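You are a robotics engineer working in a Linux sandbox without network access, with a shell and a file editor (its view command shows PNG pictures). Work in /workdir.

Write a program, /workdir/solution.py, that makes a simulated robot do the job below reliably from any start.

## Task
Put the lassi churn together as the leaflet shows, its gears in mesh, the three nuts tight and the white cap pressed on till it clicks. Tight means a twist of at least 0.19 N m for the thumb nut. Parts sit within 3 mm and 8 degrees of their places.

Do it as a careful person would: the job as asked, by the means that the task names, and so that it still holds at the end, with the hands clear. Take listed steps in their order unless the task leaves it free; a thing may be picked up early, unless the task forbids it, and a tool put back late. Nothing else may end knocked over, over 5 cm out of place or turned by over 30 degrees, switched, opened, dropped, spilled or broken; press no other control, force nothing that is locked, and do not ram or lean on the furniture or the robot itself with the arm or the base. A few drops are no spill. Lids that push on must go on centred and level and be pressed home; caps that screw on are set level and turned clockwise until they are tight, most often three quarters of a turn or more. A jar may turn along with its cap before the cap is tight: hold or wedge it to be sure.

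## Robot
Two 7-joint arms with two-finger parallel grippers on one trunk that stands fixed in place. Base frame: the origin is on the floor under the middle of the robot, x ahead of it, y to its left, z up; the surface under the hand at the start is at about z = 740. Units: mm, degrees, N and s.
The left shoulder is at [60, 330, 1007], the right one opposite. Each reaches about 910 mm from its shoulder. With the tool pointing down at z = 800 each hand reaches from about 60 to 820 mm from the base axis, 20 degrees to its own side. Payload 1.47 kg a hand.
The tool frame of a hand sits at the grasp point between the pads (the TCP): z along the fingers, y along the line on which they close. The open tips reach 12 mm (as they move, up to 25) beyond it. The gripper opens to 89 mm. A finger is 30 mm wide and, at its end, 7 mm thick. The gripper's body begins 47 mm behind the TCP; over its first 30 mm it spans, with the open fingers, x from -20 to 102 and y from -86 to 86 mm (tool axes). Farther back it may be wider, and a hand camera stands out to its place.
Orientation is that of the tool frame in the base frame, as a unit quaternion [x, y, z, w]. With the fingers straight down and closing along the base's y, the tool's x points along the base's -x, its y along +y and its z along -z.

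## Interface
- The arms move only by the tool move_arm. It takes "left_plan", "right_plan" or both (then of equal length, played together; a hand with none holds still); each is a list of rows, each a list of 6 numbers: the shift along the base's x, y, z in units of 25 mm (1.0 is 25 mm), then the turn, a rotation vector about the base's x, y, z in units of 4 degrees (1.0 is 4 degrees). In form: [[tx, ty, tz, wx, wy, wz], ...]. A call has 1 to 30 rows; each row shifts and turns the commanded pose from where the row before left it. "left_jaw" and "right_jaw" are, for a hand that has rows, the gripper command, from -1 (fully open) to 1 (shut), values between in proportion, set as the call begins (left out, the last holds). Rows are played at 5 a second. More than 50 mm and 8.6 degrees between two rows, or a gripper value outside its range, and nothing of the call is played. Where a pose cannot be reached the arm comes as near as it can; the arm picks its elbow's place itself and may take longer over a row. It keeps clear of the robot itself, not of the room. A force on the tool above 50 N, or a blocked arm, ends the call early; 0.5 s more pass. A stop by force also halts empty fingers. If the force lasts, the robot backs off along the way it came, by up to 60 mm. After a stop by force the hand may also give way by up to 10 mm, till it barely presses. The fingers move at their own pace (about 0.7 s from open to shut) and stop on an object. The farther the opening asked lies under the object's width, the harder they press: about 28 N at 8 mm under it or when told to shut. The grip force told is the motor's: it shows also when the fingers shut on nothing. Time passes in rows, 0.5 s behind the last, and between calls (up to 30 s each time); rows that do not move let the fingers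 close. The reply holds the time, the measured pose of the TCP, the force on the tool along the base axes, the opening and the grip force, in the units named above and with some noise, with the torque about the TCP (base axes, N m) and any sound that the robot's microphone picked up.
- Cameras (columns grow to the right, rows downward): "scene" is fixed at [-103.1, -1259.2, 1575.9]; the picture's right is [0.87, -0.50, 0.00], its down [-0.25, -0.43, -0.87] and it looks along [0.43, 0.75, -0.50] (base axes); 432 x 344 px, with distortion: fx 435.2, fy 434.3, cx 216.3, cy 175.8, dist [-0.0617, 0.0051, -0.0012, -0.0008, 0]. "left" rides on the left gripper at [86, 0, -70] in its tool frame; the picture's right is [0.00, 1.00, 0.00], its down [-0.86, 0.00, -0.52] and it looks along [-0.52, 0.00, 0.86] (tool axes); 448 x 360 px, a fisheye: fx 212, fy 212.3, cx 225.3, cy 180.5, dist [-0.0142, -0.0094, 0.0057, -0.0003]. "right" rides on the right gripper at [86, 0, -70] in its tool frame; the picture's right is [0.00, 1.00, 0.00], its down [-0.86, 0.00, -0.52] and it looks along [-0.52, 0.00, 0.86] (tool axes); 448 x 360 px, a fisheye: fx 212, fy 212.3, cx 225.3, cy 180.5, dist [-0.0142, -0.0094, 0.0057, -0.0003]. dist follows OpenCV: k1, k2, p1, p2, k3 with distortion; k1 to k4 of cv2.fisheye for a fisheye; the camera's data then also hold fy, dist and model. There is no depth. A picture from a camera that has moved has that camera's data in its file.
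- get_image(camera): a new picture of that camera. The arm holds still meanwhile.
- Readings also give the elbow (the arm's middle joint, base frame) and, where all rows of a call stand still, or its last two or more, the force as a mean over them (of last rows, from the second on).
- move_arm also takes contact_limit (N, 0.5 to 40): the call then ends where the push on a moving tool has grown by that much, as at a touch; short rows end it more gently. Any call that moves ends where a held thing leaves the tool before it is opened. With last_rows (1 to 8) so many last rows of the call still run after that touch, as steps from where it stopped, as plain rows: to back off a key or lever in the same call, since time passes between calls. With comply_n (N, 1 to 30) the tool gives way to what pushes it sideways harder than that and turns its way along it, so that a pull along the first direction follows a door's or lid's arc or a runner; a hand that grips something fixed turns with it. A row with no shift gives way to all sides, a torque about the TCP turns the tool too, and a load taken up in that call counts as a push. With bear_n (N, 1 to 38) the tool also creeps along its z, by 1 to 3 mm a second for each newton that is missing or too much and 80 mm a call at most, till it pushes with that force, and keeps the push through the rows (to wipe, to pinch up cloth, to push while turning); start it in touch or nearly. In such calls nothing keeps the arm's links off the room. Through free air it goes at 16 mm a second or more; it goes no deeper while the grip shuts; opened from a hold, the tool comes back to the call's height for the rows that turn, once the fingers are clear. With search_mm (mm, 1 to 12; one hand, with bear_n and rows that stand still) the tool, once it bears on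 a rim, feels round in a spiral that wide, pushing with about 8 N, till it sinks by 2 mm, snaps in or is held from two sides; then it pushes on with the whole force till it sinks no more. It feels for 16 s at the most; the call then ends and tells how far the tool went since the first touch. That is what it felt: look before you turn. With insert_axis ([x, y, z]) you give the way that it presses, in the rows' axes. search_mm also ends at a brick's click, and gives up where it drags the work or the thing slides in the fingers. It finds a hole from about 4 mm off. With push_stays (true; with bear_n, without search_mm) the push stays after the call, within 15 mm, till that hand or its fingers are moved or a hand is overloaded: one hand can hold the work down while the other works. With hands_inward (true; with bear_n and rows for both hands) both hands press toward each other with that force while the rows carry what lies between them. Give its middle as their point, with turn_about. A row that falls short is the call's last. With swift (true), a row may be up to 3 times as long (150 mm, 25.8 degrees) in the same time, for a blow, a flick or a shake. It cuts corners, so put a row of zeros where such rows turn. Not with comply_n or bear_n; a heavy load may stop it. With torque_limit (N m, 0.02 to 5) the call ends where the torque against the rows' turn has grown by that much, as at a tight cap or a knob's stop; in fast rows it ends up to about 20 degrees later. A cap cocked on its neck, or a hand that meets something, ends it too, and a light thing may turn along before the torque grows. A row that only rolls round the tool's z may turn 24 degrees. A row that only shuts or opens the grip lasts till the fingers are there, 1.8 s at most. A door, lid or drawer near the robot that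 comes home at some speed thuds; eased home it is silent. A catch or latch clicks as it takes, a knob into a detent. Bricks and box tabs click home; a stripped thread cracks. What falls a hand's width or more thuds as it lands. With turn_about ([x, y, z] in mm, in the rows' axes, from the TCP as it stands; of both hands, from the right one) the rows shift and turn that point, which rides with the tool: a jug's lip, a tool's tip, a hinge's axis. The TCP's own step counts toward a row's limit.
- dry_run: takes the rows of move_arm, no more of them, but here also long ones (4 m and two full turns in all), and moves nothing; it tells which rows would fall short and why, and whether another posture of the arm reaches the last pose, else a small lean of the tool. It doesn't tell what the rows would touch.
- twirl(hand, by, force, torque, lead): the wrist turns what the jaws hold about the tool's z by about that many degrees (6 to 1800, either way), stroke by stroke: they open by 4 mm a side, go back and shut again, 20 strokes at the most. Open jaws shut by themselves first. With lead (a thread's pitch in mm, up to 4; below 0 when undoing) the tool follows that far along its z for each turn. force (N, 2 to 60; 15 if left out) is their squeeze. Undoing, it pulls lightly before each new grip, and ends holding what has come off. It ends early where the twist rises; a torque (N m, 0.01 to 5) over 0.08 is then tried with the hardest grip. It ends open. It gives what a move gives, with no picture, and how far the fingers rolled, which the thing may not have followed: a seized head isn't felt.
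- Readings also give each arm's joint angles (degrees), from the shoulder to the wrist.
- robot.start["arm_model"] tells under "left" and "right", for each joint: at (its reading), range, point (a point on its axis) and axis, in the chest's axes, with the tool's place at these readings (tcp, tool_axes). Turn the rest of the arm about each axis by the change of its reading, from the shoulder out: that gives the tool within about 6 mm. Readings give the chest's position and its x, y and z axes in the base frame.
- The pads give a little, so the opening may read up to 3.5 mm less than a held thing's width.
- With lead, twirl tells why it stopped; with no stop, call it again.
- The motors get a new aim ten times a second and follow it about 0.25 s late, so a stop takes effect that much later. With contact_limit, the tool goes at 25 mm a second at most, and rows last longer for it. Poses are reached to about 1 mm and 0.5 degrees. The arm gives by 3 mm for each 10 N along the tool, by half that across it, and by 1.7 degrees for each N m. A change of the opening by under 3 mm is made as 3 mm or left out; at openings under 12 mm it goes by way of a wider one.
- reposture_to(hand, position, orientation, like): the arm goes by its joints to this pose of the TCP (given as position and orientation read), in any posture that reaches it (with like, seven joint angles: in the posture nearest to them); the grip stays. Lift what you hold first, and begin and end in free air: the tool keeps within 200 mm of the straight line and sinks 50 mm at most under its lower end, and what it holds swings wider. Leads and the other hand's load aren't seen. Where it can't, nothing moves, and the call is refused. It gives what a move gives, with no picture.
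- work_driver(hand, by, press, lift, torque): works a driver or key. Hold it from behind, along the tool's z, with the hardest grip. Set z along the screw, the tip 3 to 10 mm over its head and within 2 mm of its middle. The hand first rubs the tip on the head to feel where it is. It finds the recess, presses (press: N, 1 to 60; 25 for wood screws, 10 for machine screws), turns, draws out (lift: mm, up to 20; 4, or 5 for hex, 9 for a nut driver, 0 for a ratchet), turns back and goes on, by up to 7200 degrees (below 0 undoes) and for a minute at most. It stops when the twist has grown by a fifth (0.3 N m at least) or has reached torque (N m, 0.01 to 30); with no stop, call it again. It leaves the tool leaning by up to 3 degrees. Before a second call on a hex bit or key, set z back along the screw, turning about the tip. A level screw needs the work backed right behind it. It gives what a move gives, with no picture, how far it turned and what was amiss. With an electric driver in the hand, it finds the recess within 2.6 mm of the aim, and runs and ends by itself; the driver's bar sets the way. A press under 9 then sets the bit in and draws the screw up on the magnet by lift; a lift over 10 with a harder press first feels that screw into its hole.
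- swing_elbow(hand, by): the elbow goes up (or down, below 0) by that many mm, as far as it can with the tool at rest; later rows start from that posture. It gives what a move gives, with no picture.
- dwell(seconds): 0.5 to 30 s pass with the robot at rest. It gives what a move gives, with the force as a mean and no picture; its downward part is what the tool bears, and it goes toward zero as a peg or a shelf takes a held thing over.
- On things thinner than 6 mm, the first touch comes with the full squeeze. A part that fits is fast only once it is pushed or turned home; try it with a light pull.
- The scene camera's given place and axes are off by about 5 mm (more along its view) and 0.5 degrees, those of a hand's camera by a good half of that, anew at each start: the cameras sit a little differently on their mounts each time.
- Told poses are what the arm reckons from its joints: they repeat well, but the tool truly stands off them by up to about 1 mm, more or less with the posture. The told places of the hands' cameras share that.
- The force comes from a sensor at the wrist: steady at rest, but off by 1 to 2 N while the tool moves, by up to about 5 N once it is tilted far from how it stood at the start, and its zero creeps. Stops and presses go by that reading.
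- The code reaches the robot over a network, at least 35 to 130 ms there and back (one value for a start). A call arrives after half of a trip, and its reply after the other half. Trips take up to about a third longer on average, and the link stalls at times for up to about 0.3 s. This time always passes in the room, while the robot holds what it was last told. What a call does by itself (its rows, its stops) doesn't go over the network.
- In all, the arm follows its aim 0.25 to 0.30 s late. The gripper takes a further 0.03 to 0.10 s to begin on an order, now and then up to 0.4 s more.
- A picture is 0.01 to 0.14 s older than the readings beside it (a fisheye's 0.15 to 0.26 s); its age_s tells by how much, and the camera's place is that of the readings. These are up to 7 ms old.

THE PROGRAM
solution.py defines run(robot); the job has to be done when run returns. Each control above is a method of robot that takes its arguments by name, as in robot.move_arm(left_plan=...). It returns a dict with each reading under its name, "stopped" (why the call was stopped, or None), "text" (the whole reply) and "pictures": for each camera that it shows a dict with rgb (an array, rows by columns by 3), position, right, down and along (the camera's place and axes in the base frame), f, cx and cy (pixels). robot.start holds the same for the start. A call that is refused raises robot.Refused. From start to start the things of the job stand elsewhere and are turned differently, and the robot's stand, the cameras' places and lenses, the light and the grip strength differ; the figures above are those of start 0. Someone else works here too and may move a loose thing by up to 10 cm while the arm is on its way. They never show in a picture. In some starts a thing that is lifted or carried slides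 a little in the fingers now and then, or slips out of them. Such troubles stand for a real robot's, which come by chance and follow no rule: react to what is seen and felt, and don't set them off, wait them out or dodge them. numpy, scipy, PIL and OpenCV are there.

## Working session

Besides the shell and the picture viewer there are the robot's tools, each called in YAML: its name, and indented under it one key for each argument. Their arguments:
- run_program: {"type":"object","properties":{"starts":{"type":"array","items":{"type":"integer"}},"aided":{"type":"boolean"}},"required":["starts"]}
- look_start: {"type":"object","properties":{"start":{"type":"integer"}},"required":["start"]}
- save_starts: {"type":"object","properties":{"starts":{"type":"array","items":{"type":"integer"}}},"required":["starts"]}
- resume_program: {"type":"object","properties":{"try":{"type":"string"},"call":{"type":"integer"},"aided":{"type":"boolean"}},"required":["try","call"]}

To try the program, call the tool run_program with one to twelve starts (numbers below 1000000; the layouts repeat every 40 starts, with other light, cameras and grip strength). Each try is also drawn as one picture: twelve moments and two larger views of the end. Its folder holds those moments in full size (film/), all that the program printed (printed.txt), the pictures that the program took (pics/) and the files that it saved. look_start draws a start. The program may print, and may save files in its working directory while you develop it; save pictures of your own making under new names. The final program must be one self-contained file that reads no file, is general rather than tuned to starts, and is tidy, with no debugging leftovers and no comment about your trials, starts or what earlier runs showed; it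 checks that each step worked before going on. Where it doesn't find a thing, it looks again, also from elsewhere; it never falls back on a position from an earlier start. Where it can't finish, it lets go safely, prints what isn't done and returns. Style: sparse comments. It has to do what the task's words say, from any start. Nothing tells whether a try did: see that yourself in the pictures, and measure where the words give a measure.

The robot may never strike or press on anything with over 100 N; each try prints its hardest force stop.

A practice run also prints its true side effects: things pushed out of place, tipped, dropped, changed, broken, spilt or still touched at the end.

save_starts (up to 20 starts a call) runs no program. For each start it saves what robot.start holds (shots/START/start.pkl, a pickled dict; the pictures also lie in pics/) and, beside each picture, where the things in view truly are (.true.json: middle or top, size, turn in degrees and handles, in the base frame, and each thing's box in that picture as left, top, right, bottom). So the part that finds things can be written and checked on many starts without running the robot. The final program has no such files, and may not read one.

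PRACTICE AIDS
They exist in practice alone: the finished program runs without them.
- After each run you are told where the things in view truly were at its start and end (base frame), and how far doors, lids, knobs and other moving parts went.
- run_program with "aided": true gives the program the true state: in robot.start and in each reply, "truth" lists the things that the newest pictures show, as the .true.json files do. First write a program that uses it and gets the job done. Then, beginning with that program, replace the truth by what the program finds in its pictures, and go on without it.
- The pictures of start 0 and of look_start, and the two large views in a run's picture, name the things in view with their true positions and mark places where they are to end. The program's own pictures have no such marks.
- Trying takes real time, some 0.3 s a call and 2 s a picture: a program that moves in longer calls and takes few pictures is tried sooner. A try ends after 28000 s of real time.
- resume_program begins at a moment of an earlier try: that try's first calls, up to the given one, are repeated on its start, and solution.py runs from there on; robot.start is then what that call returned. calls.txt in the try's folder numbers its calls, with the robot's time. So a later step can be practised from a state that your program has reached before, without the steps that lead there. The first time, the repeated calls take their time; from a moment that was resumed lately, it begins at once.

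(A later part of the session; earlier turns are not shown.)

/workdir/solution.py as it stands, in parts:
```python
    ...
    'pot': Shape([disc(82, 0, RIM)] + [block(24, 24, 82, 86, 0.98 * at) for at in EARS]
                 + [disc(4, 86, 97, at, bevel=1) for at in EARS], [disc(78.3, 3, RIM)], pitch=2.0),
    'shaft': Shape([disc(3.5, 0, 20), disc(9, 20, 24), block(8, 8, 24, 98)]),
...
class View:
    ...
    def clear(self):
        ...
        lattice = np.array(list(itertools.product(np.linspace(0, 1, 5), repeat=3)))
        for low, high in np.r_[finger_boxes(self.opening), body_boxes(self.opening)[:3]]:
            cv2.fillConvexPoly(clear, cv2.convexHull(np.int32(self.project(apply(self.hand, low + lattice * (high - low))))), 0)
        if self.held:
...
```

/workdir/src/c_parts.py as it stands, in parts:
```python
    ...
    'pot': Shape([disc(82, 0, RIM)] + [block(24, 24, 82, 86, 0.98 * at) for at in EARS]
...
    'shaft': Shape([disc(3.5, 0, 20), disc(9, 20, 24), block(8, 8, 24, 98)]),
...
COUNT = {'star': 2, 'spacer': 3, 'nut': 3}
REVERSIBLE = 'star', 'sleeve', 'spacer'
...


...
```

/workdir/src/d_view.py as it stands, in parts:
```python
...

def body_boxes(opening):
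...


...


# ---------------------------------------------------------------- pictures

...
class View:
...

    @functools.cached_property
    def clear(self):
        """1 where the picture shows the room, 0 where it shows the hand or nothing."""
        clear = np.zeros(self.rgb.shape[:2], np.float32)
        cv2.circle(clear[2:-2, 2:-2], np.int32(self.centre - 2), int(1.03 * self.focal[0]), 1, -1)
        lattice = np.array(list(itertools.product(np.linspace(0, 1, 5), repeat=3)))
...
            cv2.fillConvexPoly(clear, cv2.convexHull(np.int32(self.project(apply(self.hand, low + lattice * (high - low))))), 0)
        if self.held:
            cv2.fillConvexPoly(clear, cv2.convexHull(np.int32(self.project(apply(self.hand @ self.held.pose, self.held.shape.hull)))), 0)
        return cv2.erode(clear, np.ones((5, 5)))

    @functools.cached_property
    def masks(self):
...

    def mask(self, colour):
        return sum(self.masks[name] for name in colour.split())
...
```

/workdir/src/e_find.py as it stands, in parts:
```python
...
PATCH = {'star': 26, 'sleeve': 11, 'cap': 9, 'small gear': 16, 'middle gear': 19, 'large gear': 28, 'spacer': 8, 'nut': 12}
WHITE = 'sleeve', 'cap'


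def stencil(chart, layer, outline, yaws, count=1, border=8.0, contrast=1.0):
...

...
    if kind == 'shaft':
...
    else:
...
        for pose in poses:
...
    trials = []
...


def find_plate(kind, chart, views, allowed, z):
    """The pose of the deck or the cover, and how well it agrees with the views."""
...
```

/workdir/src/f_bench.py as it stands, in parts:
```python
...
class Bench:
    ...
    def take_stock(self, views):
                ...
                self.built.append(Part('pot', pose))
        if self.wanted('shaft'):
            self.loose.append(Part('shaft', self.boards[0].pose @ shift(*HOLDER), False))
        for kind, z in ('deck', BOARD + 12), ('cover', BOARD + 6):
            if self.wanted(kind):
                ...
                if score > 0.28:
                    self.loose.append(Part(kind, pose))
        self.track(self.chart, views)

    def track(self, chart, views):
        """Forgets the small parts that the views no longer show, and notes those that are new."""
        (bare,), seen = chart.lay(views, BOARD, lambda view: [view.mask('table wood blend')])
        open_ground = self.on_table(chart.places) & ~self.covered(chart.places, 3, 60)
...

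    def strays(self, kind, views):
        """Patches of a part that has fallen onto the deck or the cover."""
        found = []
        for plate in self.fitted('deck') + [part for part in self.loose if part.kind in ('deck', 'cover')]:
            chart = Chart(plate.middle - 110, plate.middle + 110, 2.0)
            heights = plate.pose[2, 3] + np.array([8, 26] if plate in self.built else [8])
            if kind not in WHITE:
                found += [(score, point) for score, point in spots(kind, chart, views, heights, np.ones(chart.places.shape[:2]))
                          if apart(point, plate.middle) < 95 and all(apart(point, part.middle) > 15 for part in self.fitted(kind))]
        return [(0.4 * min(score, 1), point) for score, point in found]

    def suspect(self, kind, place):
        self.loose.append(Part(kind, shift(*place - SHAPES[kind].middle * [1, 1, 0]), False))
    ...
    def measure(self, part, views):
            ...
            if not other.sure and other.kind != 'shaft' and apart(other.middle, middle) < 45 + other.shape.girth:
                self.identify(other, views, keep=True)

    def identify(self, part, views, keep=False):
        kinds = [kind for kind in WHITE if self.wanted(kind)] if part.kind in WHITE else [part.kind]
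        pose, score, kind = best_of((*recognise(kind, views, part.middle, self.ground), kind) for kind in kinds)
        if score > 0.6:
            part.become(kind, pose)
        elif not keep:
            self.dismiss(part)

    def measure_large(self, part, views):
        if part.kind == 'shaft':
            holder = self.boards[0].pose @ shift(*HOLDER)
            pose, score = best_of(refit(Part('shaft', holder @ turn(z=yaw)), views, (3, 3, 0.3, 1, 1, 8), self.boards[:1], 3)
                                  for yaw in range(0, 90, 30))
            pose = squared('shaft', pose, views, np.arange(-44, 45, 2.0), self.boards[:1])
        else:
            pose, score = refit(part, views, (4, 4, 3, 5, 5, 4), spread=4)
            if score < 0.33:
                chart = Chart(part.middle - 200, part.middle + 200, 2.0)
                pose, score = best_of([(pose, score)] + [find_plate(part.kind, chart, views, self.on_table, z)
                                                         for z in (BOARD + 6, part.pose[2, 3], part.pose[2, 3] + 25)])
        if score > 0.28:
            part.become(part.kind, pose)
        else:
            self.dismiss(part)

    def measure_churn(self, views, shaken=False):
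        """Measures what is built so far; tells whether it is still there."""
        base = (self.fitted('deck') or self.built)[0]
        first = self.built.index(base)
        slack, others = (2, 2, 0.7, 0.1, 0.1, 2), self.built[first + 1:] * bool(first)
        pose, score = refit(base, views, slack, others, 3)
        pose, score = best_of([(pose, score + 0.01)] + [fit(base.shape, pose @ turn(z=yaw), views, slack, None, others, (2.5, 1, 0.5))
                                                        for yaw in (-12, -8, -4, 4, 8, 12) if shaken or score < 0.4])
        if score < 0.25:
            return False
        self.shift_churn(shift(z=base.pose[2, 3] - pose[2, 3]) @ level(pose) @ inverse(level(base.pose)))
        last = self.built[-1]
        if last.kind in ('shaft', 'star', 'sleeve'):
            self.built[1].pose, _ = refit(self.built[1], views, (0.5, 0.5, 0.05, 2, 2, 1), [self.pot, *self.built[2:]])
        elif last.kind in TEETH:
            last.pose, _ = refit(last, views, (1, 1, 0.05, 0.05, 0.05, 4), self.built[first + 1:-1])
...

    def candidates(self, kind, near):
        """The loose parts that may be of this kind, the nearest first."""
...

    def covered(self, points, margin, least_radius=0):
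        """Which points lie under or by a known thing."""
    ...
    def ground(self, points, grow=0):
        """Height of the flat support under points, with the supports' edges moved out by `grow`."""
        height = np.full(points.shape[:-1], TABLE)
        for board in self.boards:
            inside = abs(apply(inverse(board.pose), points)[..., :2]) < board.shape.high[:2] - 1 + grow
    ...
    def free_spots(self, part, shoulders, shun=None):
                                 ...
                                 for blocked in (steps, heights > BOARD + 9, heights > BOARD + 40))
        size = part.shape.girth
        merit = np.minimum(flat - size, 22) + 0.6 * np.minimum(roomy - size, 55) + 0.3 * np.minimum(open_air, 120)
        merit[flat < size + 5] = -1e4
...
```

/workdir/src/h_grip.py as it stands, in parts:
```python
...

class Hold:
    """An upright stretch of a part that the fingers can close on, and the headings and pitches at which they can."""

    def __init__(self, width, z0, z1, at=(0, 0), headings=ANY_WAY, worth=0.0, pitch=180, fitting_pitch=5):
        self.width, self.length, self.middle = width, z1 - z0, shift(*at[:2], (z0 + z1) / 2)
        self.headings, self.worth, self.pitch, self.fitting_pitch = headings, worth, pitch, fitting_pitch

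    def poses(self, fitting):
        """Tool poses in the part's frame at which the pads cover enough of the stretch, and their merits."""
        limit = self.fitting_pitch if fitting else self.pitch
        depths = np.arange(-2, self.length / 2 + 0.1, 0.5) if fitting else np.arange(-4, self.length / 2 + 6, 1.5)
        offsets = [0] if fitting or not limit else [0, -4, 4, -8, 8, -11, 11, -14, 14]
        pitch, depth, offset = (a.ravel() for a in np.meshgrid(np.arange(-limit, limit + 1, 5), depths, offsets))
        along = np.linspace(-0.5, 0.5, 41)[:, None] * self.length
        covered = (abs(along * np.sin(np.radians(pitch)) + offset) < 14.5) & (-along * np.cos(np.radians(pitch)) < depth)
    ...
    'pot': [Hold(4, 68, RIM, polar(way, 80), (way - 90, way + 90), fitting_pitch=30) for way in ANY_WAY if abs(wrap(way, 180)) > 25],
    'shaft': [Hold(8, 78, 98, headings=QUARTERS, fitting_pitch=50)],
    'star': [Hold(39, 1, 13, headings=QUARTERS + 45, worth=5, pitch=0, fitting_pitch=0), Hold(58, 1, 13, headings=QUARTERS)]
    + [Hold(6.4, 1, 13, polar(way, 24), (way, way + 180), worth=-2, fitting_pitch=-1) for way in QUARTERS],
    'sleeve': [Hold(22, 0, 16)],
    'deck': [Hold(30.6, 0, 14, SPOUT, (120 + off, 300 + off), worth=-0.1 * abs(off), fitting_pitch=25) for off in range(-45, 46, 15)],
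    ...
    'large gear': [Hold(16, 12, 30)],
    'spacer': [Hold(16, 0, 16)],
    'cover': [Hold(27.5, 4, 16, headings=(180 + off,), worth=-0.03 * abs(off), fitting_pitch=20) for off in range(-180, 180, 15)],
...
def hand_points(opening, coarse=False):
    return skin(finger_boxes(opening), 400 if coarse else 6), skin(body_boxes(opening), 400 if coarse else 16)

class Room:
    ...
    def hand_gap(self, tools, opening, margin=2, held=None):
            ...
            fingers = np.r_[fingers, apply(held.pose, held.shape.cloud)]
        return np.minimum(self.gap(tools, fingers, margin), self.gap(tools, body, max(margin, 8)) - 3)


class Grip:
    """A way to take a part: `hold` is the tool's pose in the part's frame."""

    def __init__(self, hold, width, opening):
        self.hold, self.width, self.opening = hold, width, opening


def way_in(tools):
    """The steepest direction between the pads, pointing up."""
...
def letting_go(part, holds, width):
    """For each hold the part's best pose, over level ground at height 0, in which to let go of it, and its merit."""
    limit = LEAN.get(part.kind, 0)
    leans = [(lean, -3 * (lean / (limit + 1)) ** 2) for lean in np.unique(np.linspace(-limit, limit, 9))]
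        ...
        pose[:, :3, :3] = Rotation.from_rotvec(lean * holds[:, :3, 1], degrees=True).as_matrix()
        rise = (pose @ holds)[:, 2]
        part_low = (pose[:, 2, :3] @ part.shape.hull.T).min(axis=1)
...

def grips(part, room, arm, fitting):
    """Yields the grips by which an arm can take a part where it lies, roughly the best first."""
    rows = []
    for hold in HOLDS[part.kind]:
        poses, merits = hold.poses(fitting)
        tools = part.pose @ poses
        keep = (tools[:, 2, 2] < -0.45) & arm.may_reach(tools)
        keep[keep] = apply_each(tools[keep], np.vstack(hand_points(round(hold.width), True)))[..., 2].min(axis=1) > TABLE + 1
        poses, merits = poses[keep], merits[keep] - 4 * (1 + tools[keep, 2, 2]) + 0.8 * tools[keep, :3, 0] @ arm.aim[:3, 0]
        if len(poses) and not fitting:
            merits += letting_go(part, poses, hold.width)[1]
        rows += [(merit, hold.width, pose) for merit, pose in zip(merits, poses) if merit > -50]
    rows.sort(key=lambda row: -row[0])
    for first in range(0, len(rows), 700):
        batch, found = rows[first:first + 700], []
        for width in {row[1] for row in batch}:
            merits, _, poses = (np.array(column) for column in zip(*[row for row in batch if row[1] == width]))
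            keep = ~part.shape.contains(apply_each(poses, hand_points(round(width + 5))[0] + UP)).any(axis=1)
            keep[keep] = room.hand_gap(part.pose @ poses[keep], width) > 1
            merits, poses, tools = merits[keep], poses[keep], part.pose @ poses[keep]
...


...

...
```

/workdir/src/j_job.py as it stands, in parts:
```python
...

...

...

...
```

View /workdir/v/a.jpg

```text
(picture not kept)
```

```bash
cd /workdir && cp -r src /tmp/src_021 && python - <<'E'
from ed import sub
sub('c_', """                 + [disc(4, 86, 97, at, bevel=1) for at in EARS], [disc(78.3, 3, RIM)], pitch=2.0),""",
 """                 + [disc(4, 86, 97, at, bevel=1) for at in EARS] + [disc(7.5, 3, 25)], [disc(78.3, 3, RIM)], pitch=2.0),""",
 "REVERSIBLE = 'star', 'sleeve', 'spacer'\n", "REVERSIBLE = 'star', 'sleeve', 'spacer'\nLYING_SHAFT = 94  # its tilt when it lies on its collar and its upper end\n")
sub('d_', ("def body_boxes(opening):", "# ---------------------------------------------------------------- pictures"), '''def body_boxes(opening):
    """The fingers' links, the body, the wrist, and the camera with its arm and its plug."""
    half = 55 + 0.35 * opening
    return np.array([((-8, -half, -77), (8, -16, -33)), ((-8, 16, -77), (8, half, -33)), ((-23, -55, -77), (28, 55, -47)),
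                     ((-36, -55, -150), (38, 55, -77)), ((-48, -48, -290), (48, 48, -150)), ((68, -22, -95), (104, 22, -58)),
                     ((38, -12, -135), (85, 12, -85)), ((-66, -25, -130), (-36, 25, -82))], float)


def screening_boxes(opening):
    """What of the hand may stand in its camera's view."""
    return np.r_[finger_boxes(opening), body_boxes(opening)[:3] + [[-11, 0, 0], [11, 0, 0]]]


''',
"""        for low, high in np.r_[finger_boxes(self.opening), body_boxes(self.opening)[:3]]:
            cv2""", """        for low, high in screening_boxes(self.opening):
            cv2""",
"""        for low, high in np.r_[finger_boxes(self.opening), body_boxes(self.opening)[:3]]:
            near""", """        for low, high in screening_boxes(self.opening):
            near""",
"""    def mask(self, colour):""", '''    @functools.cached_property
    def creases(self):
        """For eight directions, how near each pixel lies to an edge that runs that way."""
        down, right = np.gradient(self.tones, axis=(0, 1))
        layers = []
        for x, y, _ in polar(np.arange(0, 180, 22.5)):
            across, along = (np.linalg.norm(slope, axis=2) for slope in (x * down - y * right, x * right + y * down))
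            beside = np.maximum(*[ndimage.shift(across, (side * x, -side * y), order=1) for side in (-1, 1)])
            crest = (across >= beside) * (across > 2 * along) * across ** 2 / (across ** 2 + 0.025 ** 2)
            layers.append(np.minimum(3 * cv2.GaussianBlur(crest * self.clear, (0, 0), 1.2), 1))
        return np.array(layers, np.float32)

    def mask(self, colour):''')
sub('e_', "def find_plate(", '''def scan(kind, views, places, others):
    """Finds a grey part that lies on one of these places by its edges alone; returns its pose and how well it agrees."""
    shape, found = SHAPES[kind], []
    if kind == 'shaft':
        poses = [turn(z=yaw) @ turn(y=LYING_SHAFT) for yaw in range(0, 180, 6)]
    else:
        poses = [turn()] + [turn(z=yaw) @ turn(y=90) for yaw in range(0, 180, 15)]
    poses = [shift(*-apply(pose, shape.middle)[:2], -apply(pose, shape.hull)[:, 2].min()) @ pose for pose in poses]
    tiles = np.floor(places[:, :2] / 50) @ [1, 1j]
    for tile in (places[tiles == number] for number in np.unique(tiles)):
        centre = tile.mean(axis=0)
        near = facing(views, centre, 3)
        for pose in poses:
            total, count, sample_pose = np.zeros(len(tile)), 15, shift(*centre) @ pose
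            for view in near:
                outline = Outline(shape, sample_pose, view, None, others)
                points, directions = outline.points[::3], outline.directions[::3]
                run = view.project(apply(sample_pose, points + directions)) - view.project(apply(sample_pose, points))
                pixels = view.project(tile[:, None] + apply(pose, np.r_[shape.bulk[:10], points]))
                x, y = np.moveaxis(np.int32(np.clip(pixels + 0.5, 0, np.array(view.rgb.shape[1::-1]) - 1)), 2, 0)
                edges = view.creases[np.int32(np.round(bearing(run.T) / 22.5)) % 8, y[:, 10:], x[:, 10:]].sum(axis=1)
                total += edges * (1 - view.masks['wood'][y[:, :10], x[:, :10]].mean(axis=1))
                count += len(points)
            found.append((total.max() / count, tile[np.argmax(total)], pose))
    trials = []
    for _, place, pose in sorted(found, key=lambda entry: -entry[0])[:24]:
        for yaw, slide in itertools.product((0, 180), (-8, 0, 8)) if kind == 'shaft' else [(0, 0)]:
            near, start = facing(views, place, 3), shift(*place) @ turn(z=yaw) @ pose @ shift(z=slide)
            trial, _ = fit(shape, start, near, (4, 4, 1, 1.5, 1.5, 5), None, others, (3, 1.5, 0.7))
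            trials.append((trial, evidence(shape, trial, near, None, others)))
    return best_of(trials + [(np.eye(4), 0.0)])


def find_plate(''')
E
cat > t_scan.py <<'E'
from dev import *
ims=[]
r,p,pairs=[('21:47',(645,-96,757),[[91,94],[138,142],[177,181],[234,238]]),('21:64',(618,-148,747),[[89,93],[138,142],[179,183],[235,239]])][int(sys.argv[1])]
R=Run(r); B=R.bench(100); p=np.array(p,float)
for ns in pairs+[[v.n for v in survey(R,95)]]:
    vs=R[ns]; ch=Chart(p-[110,150,0],p+[190,150,0],3.0) if len(ns)==2 else Chart((300,-500),(850,300),3.0)
    for hide in (0,1):
        P=ch.places[B.on_table(ch.places)&~B.covered(ch.places,1,60)]; P=lifted(P,B.ground(lifted(P,0)))
        if hide: P=P[np.linalg.norm((P-p)[:,:2],axis=1)>70]
        t0=time.time(); pose,s=scan('shaft',vs,P,B.built); m=apply(pose,SHAPES['shaft'].middle)
        print(r,ns[:2],hide,m-p,round(tilt_of(pose),1),round(bearing(pose[:3,2])),round(s,2),round(time.time()-t0))
        ims+=[show(v,[Part('shaft',pose)],n=230,label=f'{s:.2f}') for v in facing(vs,m,1)]
pickle.dump(ims,open(f'/tmp/ims{sys.argv[1]}.pkl','wb'))
E
bash both.sh t_scan.py
```

```text
21:47 [91, 94] 0 [-1.19  1.62 -0.25] 93.9 -159 0.67 12
21:47 [91, 94] 1 [ 39.04 132.32  -9.6 ] 94.0 -109 0.39 11
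21:47 [138, 142] 0 [-1.22  1.38 -0.06] 93.4 -159 0.62 11
21:47 [138, 142] 1 [ 83.01  85.95 -10.88] 95.1 -85 0.33 10
21:47 [177, 181] 0 [ 33.39 144.82 -11.59] 95.0 128 0.8 12
21:47 [177, 181] 1 [ 33.39 144.82 -11.59] 95.0 128 0.8 10
21:47 [234, 238] 0 [-1.61  0.51 -0.55] 94.4 -160 0.66 11
21:47 [234, 238] 1 [-110.44   23.36   -9.8 ] 94.7 1 0.45 9
21:47 [99, 103] 0 [-1.34  1.44  0.09] 93.2 -159 0.63 54
21:47 [99, 103] 1 [-201.43  132.99  -10.26] 96.6 53 0.49 51
21:64 [89, 93] 0 [1.97 2.26 1.04] 94.8 12 0.55 13
21:64 [89, 93] 1 [124.41  89.43   1.66] 92.4 -82 0.53 11
21:64 [138, 142] 0 [ 0.74  2.08 -0.26] 94.9 12 0.61 12
21:64 [138, 142] 1 [-104.   126.     0.4] 94.0 120 0.51 10
21:64 [179, 183] 0 [0.7  1.77 0.29] 94.6 11 0.62 11
21:64 [179, 183] 1 [-107.99  135.91   -0.16] 94.0 120 0.53 11
21:64 [235, 239] 0 [ 0.95  1.2  -0.28] 94.2 12 0.67 11
21:64 [235, 239] 1 [128.99  15.35   1.42] 93.5 -84 0.46 9
21:64 [99, 103] 0 [ 0.78  1.88 -0.61] 94.3 12 0.61 53
21:64 [99, 103] 1 [-186.29  239.69    0.09] 93.9 1 0.53 52
```

View /workdir/v/a.jpg

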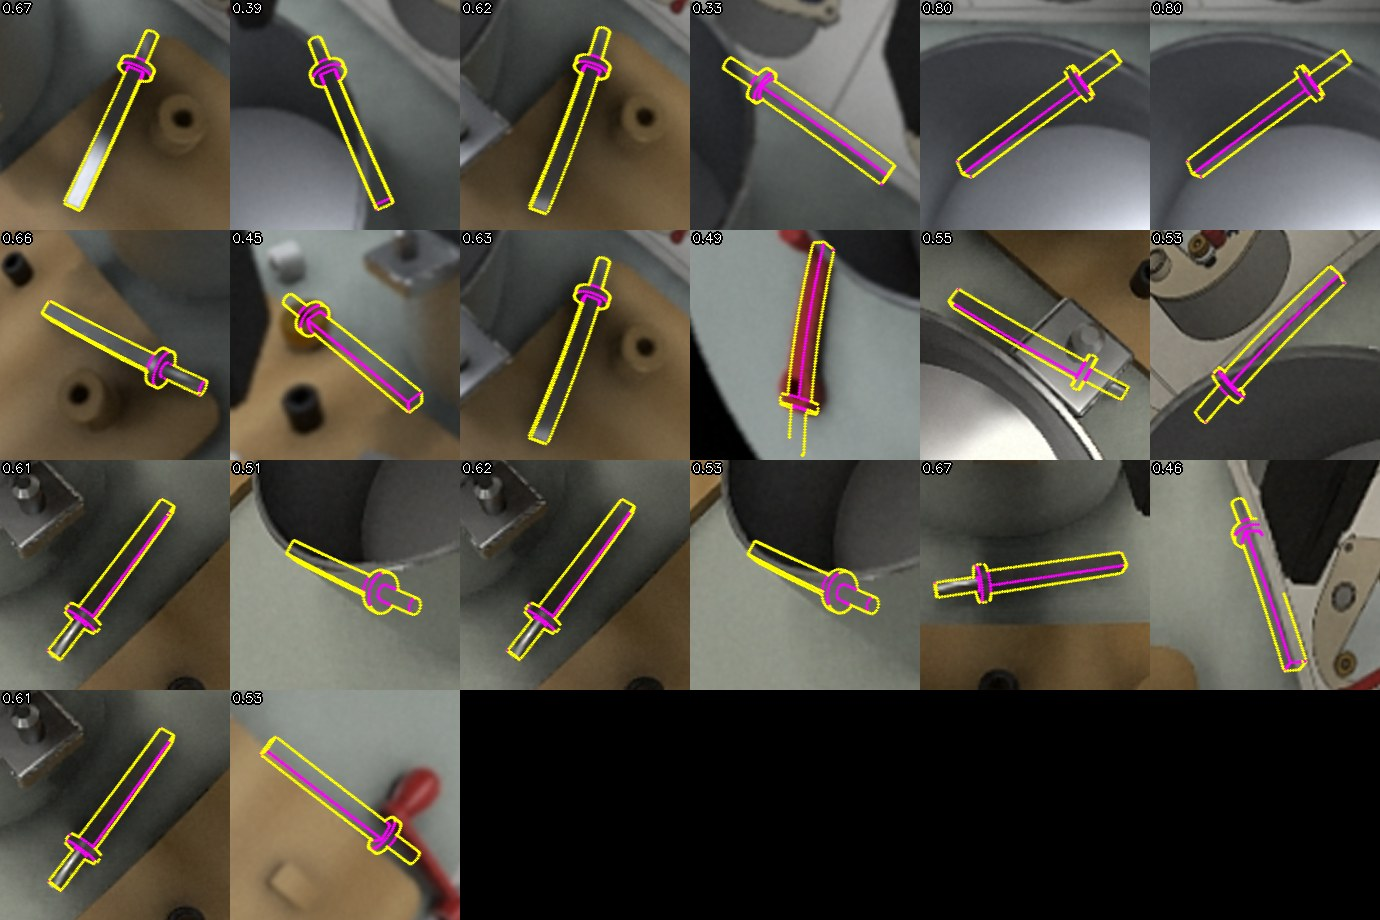

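```bash
cd /workdir && python - <<'E'
from ed import sub
sub('e_', "WHITE = 'sleeve', 'cap'\n", "WHITE = 'sleeve', 'cap'\nGREY = 'table steel white cream glass black'\n",
("def scan(", "def find_plate("), '''def edge_scores(shape, pose, places, views, others):
    """For a shape in this attitude on each of some neighbouring places, how much of its outline lies along edges."""
    total, count, typical = np.zeros(len(places)), 5, shift(*places.mean(axis=0)) @ pose
    for view in views:
        outline = Outline(shape, typical, view, None, others)
        points, directions = outline.points[::3], outline.directions[::3]
        run = view.project(apply(typical, points + directions)) - view.project(apply(typical, points))
        pixels = view.project(places[:, None] + apply(pose, np.r_[shape.bulk[:10], points]))
        x, y = np.moveaxis(np.int32(np.clip(pixels + 0.5, 0, np.array(view.rgb.shape[1::-1]) - 1)), 2, 0)
        edges = view.creases[np.int32(np.round(bearing(run.T) / 22.5)) % 8, y[:, 10:], x[:, 10:]].sum(axis=1)
        total += edges * (1 - view.masks['wood'][y[:, :10], x[:, :10]].mean(axis=1))
        count += len(points) / np.sqrt(outline.share + 1e-3)
    return total / count


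def scan(kind, views, places, others):
    """Finds a grey part that lies on one of these places by its edges; returns its pose and how well it agrees."""
    shape, found, trials = SHAPES[kind], [], [(np.eye(4), 0.0)]
    if kind == 'shaft':
        poses = [turn(z=yaw) @ turn(y=LYING_SHAFT) for yaw in range(0, 180, 6)]
    else:
        poses = [turn()] + [turn(z=yaw) @ turn(y=90) for yaw in range(0, 180, 15)]
    poses = [shift(*-apply(pose, shape.middle)[:2], -apply(pose, shape.hull)[:, 2].min()) @ pose for pose in poses]
    tiles = np.floor(places[:, :2] / 50) @ [1, 1j]
    for tile in (places[tiles == number] for number in np.unique(tiles)):
        near = facing(views, tile.mean(axis=0), 3)
        for pose in poses:
            scores = edge_scores(shape, pose, tile, near, others)
            found.append((scores.max(), tile[np.argmax(scores)], pose, near))
    for _, place, pose, near in sorted(found, key=lambda entry: -entry[0])[:24]:
        for yaw, slide in itertools.product((0, 180), (-8, 0, 8)) if kind == 'shaft' else [(0, 0)]:
            trial, _ = fit(shape, shift(*place) @ turn(z=yaw) @ pose @ shift(z=slide), near, (4, 4, 1, 1.5, 1.5, 5), None, others)
            bulk = apply(trial, shape.bulk[:60])
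            grey = [(view.shows(bulk, others) * sample(view.mask(GREY), view.project(bulk[None]))).mean() for view in near]
            trials.append((trial, evidence(shape, trial, near, None, others) * np.clip(sum(sorted(grey)[-2:]) / 1.2, 0, 1)))
    return best_of(trials)


''')
sub('f_', """        if self.wanted('shaft'):
            self.loose.append(Part('shaft', self.boards[0].pose @ shift(*HOLDER), False))
""", "",
"""                    self.loose.append(Part(kind, pose))
        self.track(self.chart, views)
""", """                    self.loose.append(Part(kind, pose))
        if self.wanted('shaft'):
            pose, score = self.find_shaft(views, self.boards[0].middle, 400)
            self.loose.append(Part('shaft', pose) if score > 0.3 else Part('shaft', self.boards[0].pose @ shift(*HOLDER), False))
        self.track(self.chart, views)
""",
("    def strays(", "    def suspect("), '''    def strays(self, kind, views):
        """Patches of a part that has fallen into the pot, or onto the deck or the cover."""
        found = []
        for base in (self.fitted('deck') or [self.pot]) + [part for part in self.loose if part.kind in ('deck', 'cover')]:
            chart = Chart(base.middle - 110, base.middle + 110, 2.0)
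            heights = base.pose[2, 3] + np.array([8, 26] if base in self.built else [8])
            if kind not in WHITE and (base.kind != 'pot' or kind == 'star'):
                found += [(score, point) for score, point in spots(kind, chart, views, heights, np.ones(chart.places.shape[:2]))
                          if apart(point, base.middle) < 95 and all(apart(point, part.middle) > 15 for part in self.fitted(kind))]
        return [(0.4 * min(score, 1), point) for score, point in found]

''',
"""                self.identify(other, views, keep=True)
""", """                self.identify(other, views, keep=True)
        ranked = self.built + sorted(self.loose, key=lambda other: (other is not part, not other.sure))
        self.loose = [other for other in self.loose if not any(
            first.kind == other.kind and np.linalg.norm(first.middle - other.middle) < 9 for first in ranked[:ranked.index(other)])]
""",
("    def identify(", "    def measure_churn("), '''    def identify(self, part, views, keep=False):
        if part.kind == 'sleeve' and self.in_pot(part.middle):
            pose, score = self.scan('sleeve', views, self.pot.middle, 68)
            score, kind = score + 0.1, part.kind
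        else:
            kinds = [kind for kind in WHITE if self.wanted(kind)] if part.kind in WHITE else [part.kind]
            pose, score, kind = best_of((*recognise(kind, views, part.middle, self.ground), kind) for kind in kinds)
        if score > 0.6:
            part.become(kind, pose)
        elif not keep:
            self.dismiss(part)

    def scan(self, kind, views, point, reach):
        places = Chart(point - reach, point + reach, 3.0).places
        places = places[self.on_table(places) & ~self.covered(places, 1, 60) & (np.linalg.norm(places - point[:2], axis=2) < reach)]
        places = places[[all(apart(place, other) > 12 for other in self.dismissed) for place in places]]
        return scan(kind, views, lifted(places, self.ground(lifted(places, 0))), self.built)

    def find_shaft(self, views, point, reach):
        """The shaft's pose in its holder, or else lying within some reach of a point, and how well it agrees."""
        holder = self.boards[0].pose @ shift(*HOLDER)
        near = facing(views, holder[:3, 3] + 50 * UP, 2)
        pose, score = best_of(refit(Part('shaft', holder @ turn(z=yaw)), near, (3, 3, 0.3, 1, 1, 8), self.boards[:1], 3)
                              for yaw in range(0, 90, 30))
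        if score > 0.33:
            return squared('shaft', pose, near, np.arange(-44, 45, 2.0), self.boards[:1]), score
        lying, agreement = self.scan('shaft', views, point, reach)
        return best_of([(pose, score), (lying, agreement - 0.18)])

    def measure_large(self, part, views):
        if part.kind == 'shaft':
            pose, score = self.find_shaft(views, part.middle, 150)
        else:
            pose, score = refit(part, views, (4, 4, 3, 5, 5, 4), spread=4)
            if score < 0.33:
                chart = Chart(part.middle - 200, part.middle + 200, 2.0)
                pose, score = best_of([(pose, score)] + [find_plate(part.kind, chart, views, self.on_table, z)
                                                         for z in (BOARD + 6, part.pose[2, 3], part.pose[2, 3] + 25)])
        if score > 0.28:
            part.become(part.kind, pose)
        else:
            self.dismiss(part)

''',
"    def covered(", '''    def in_pot(self, points, grow=0):
        return (np.linalg.norm((points - self.pot.middle)[..., :2], axis=-1) < 78 + grow) & (self.wanted('deck') > 0)

    def covered(''',
"        height = np.full(points.shape[:-1], TABLE)\n", "        height = TABLE + 3 * self.in_pot(points, grow)\n",
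"        size = part.shape.girth\n", "        size = part.shape.radius\n")
sub('h_', ("class Hold:", "    def poses("), '''class Hold:
    """A stretch along a part's axis that the fingers can close on, and the headings and pitches at which they can."""

    def __init__(self, width, z0, z1, at=(0, 0), headings=ANY_WAY, worth=0.0, pitch=180, fitting_pitch=5):
        self.width, self.length, self.middle = width, z1 - z0, shift(*at[:2], (z0 + z1) / 2)
        self.headings, self.worth, self.pitch, self.fitting_pitch = headings, worth, pitch, fitting_pitch

    @classmethod
    def by_faces(cls, height, diameter):
        hold = cls(height, 0, diameter, headings=(0, 180), worth=-8, fitting_pitch=-1)
        hold.middle = shift(z=height / 2) @ turn(x=90)
        return hold

''',
"        offsets = [0] if fitting or not limit else", "        offsets = [0] if limit <= 30 else",
"    'shaft': [Hold(8, 78, 98, headings=QUARTERS, fitting_pitch=50)],",
"""    'shaft': [Hold(8, 78, 98, headings=QUARTERS), Hold(8, 58, 78, headings=QUARTERS, worth=-1, fitting_pitch=55),
              Hold(8, 32, 52, headings=QUARTERS, worth=2, fitting_pitch=-1)],""",
"""    + [Hold(6.4, 1, 13,""", """    + [Hold(26.5, 0, 14, headings=QUARTERS + 45, worth=-4, fitting_pitch=-1)]
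    + [Hold(6.4, 1, 13,""",
"[Hold(22, 0, 16)]", "[Hold(22, 0, 16), Hold.by_faces(16, 22)]",
"[Hold(16, 0, 16)]", "[Hold(16, 0, 16), Hold.by_faces(16, 16)]",
"skin(body_boxes(opening), 400 if coarse else 16)", "skin(body_boxes(opening), 400 if coarse else 13)",
"self.gap(tools, body, max(margin, 8)) - 3)", "self.gap(tools, body, max(margin, min(2 * margin, 8))) - 3)",
("class Grip:", "def way_in("), '''class Grip:
    """A way to take a part. In the part's frame, the tool closes at `approach` and then holds it at `hold`."""

    def __init__(self, approach, hold, width, opening):
        self.approach, self.hold, self.width, self.opening = approach, hold, width, opening


''',
("    limit = LEAN.get(part.kind, 0)", "        rise = (pose @ holds)[:, 2]"), '''    limit, closing = LEAN.get(part.kind, 0), holds[:, :3, 1]
    leans = [(lean, -3 * (lean / (limit + 1)) ** 2) for lean in np.unique(np.linspace(-limit, limit, 9))] * (part.kind != 'shaft')
    if tilt_of(part.pose) > 100:
        leans += [(lean, -9 - 0.05 * abs(lean)) for lean in (-90, -75, 75, 90)]
    choices = [(Rotation.from_rotvec(lean * closing, degrees=True).as_matrix(), worth) for lean, worth in leans]
    fingers, body = hand_points(round(width), True)
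    poses, merits = [], []
    for attitude, worth in choices + [(part.pose[:3, :3], -25)]:
        pose = np.tile(np.eye(4), (len(holds), 1, 1))
        pose[:, :3, :3] = attitude
''',
("def grips(", "def plan_fitting("), '''def grips(part, room, arm, fitting):
    """Yields the grips by which an arm can take a part where it lies, roughly the best first.

    Where there is no room to meet a part squarely, the fingers come askew and turn it as they close.
    """
    for skew in [0] if fitting or part.shape.radius > 60 else [0, 12, -12, 24, -24, 36, -36, 48, -48]:
        rows = []
        for hold in HOLDS[part.kind]:
            poses, merits = hold.poses(fitting)
            pivot = inverse(part.pose) @ shift(*(part.pose @ hold.middle)[:3, 3])
            tools = part.pose @ pivot @ turn(z=skew) @ inverse(pivot) @ poses
            keep = (tools[:, 2, 2] < -0.45) & arm.may_reach(tools)
            keep[keep] = room.gap(tools[keep], np.vstack(hand_points(round(hold.width), True)), 2) > 1
            poses, tools = poses[keep], tools[keep]
            merits = merits[keep] - 4 * (1 + tools[:, 2, 2]) + 0.8 * tools[:, :3, 0] @ arm.aim[:3, 0]
            if len(poses) and not fitting:
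                merits += letting_go(part, poses, hold.width)[1]
            rows += [(merit, hold.width, pose, tool) for merit, pose, tool in zip(merits, poses, tools) if merit > -60]
        rows.sort(key=lambda row: -row[0])
        for first in range(0, len(rows), 700):
            for grip in clear_grips(part, room, rows[first:first + 700], abs(skew) // 4):
                tool = part.pose @ grip.approach
                if arm.reaches(tool, shift(z=28) @ tool):
                    yield grip


def clear_grips(part, room, rows, extra):
    """Of rows (merit, width, hold, tool), the grips that leave room for the open fingers, the best first."""
    found, back = [], inverse(part.pose)
    for width in {row[1] for row in rows}:
        merits, _, poses, tools = (np.array(column) for column in zip(*[row for row in rows if row[1] == width]))
        keep = ~part.shape.contains(apply_each(back @ tools, hand_points(round(width + extra + 5))[0] + UP)).any(axis=1)
        keep[keep] = room.hand_gap(tools[keep], width) > 1
        merits, poses, tools = merits[keep], poses[keep], tools[keep]
        before = tools.copy()
        before[:, :3, 3] += 20 * way_in(tools)
        wide, snug = (np.minimum(*[room.hand_gap(at, width + extra + spare, margin) for at in (tools, before)]) > 0.5
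                      for spare, margin in ((16, 4), (8, 2)))
        merits = merits + 1.6 * np.minimum(room.hand_gap(tools, width), 2.5) + 3 * wide
        found += [(merits[k], Grip(back @ tools[k], poses[k], width, width + extra + 8 + 8 * wide[k])) for k in np.flatnonzero(snug)]
    return [grip for _, grip in sorted(found, key=lambda entry: -entry[0])]


''',
"def plan_setting_down(part, room, arm, grip, spots):", "def plan_setting_down(part, room, arm, grip, spots, suits=lambda goal: True):",
"and arm.reaches(tool, shift(z=40) @ tool):", "and arm.reaches(tool, shift(z=40) @ tool) and suits(goal):")
sub('j_',
("    def nearest_arms(", "    def take("), '''    def nearest_arms(self, point):
        """The empty hands, the handiest first."""
        return sorted((arm for arm in self.arms if not arm.held), key=lambda arm: max(apart(arm.shoulder, point), 560)
                      + 0.1 * apart(arm.shoulder, point) - 40 * (apart(arm.aim[:3, 3], point) < 150))

    def inspect(self, part):
        """Looks closely at a loose part and brings the bench up to date; looks again if it lay well aside."""
        bench = self.bench
        for _ in range(2):
            middle = part.middle
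            girth = 55 if not part.sure and apart(middle, bench.pot.middle) < 1 else part.shape.girth
            bases = [shift(*middle[:2], max(middle[2] + 55, 830) + 30 * bench.in_pot(middle)) @ pointing(heading, pitch) @ shift(-15)
                     for heading in range(0, 360, 45) for pitch in (0, -25)]
            around = np.r_[middle + polar(ANY_WAY, girth + 12), apply(part.pose, part.shape.bulk[:24])]
            bench.measure(part, self.look_at(self.nearest_arms(middle)[0], bases, around, bench.built[:5]))
            if part not in bench.loose or apart(part.middle, middle) < 25:
                return

    def locate(self, kind):
        bench = self.bench
        while self.surveys < MOST_SURVEYS:
            hideouts = [apply(bench.pot.pose, 3 * UP)] * (kind in ('shaft', 'star', 'sleeve'))
            for _ in range(7):
                if hideouts and not bench.candidates(kind, self.focus):
                    bench.suspect(kind, hideouts.pop())
                for part in bench.candidates(kind, self.focus)[:1]:
                    self.inspect(part)
                    if part in bench.loose and part.kind == kind:
                        return part
            self.survey()
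        raise Mishap(f'the {kind} is not to be seen')

''',
"""        tool = part.pose @ grip.hold
        back = way_in(tool)""", """        tool = part.pose @ grip.approach
        back = way_in(tool)""",
"""self.bench.boards[:part.kind == 'shaft'])""", """self.bench.screens(part))""",
"        tool = pose @ grip.hold\n", "        tool = pose @ grip.approach\n",
("    def move_aside(", "    def unload("), '''    def move_aside(self, part, taker=None, shun=None):
        """Stands a part on a roomy spot where the arm `taker` can take it well; tells whether a way to do so was found."""
        def suits(goal):
            return part.kind != 'shaft' or any(grips(Part(part.kind, goal), room, taker or arm, True))

        room = Room(self.bench, [part])
        poses = [part.pose]
        if part.kind in REVERSIBLE and tilt_of(part.pose) > 60:
            poses.append(reversed_pose(part.kind, part.pose))
        for arm in self.nearest_arms(part.middle):
            spots = self.bench.free_spots(part, [arm.shoulder, (taker or arm).shoulder], shun)
            for pose in poses:
                part.pose = pose
                for grip in itertools.islice(grips(part, room, arm, False), 60):
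                    goal = plan_setting_down(part, room, arm, grip, spots, suits)
                    if goal is not None:
                        self.pick_up(arm, part, grip)
                        self.set_down(arm, goal)
                        return True
        return False

''')
sub('f_', "    def candidates(", '''    def screens(self, part):
        """The things that may hide some of a loose part."""
        return self.boards[:part.kind == 'shaft'] + self.built[:5] * (part in self.loose)

    def candidates(''')
E
bash both.sh t_scan.py
```

```text
21:47 [91, 94] 0 [-1.19  1.62 -0.25] 93.9 -159 0.67 11
21:47 [91, 94] 1 [ 79.7  145.8  -13.07] 96.1 88 0.28 10
21:47 [138, 142] 0 [-1.22  1.38 -0.06] 93.4 -159 0.62 11
21:47 [138, 142] 1 [ 83.01  85.95 -10.88] 95.1 -85 0.33 10
21:47 [177, 181] 0 [-0.56  1.46 -0.75] 94.4 -159 0.74 11
21:47 [177, 181] 1 [ 78.73 100.3  -11.67] 95.4 87 0.28 10
21:47 [234, 238] 0 [-1.61  0.51 -0.55] 94.4 -160 0.66 11
21:47 [234, 238] 1 [ 63.26 -53.94 -10.11] 93.6 90 0.34 9
21:47 [99, 103] 0 [-1.34  1.44  0.09] 93.2 -159 0.63 53
21:47 [99, 103] 1 [205.04 378.79  -4.6 ] 90.0 -179 0.47 50
21:64 [89, 93] 0 [1.97 2.26 1.04] 94.8 12 0.55 11
21:64 [89, 93] 1 [129.98  25.73   0.77] 94.1 -84 0.51 10
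21:64 [138, 142] 0 [ 0.74  2.08 -0.26] 94.9 12 0.61 11
21:64 [138, 142] 1 [130.51  27.26  -0.68] 95.4 -83 0.49 10
21:64 [179, 183] 0 [0.7  1.77 0.29] 94.6 11 0.62 11
21:64 [179, 183] 1 [134.26 -70.12  -0.65] 94.9 88 0.49 10
21:64 [235, 239] 0 [ 0.95  1.2  -0.28] 94.2 12 0.67 11
21:64 [235, 239] 1 [128.99  15.35   1.42] 93.5 -84 0.46 10
21:64 [99, 103] 0 [ 0.78  1.88 -0.61] 94.3 12 0.61 54
21:64 [99, 103] 1 [132.86 -38.95  -0.21] 94.7 -84 0.46 51
```

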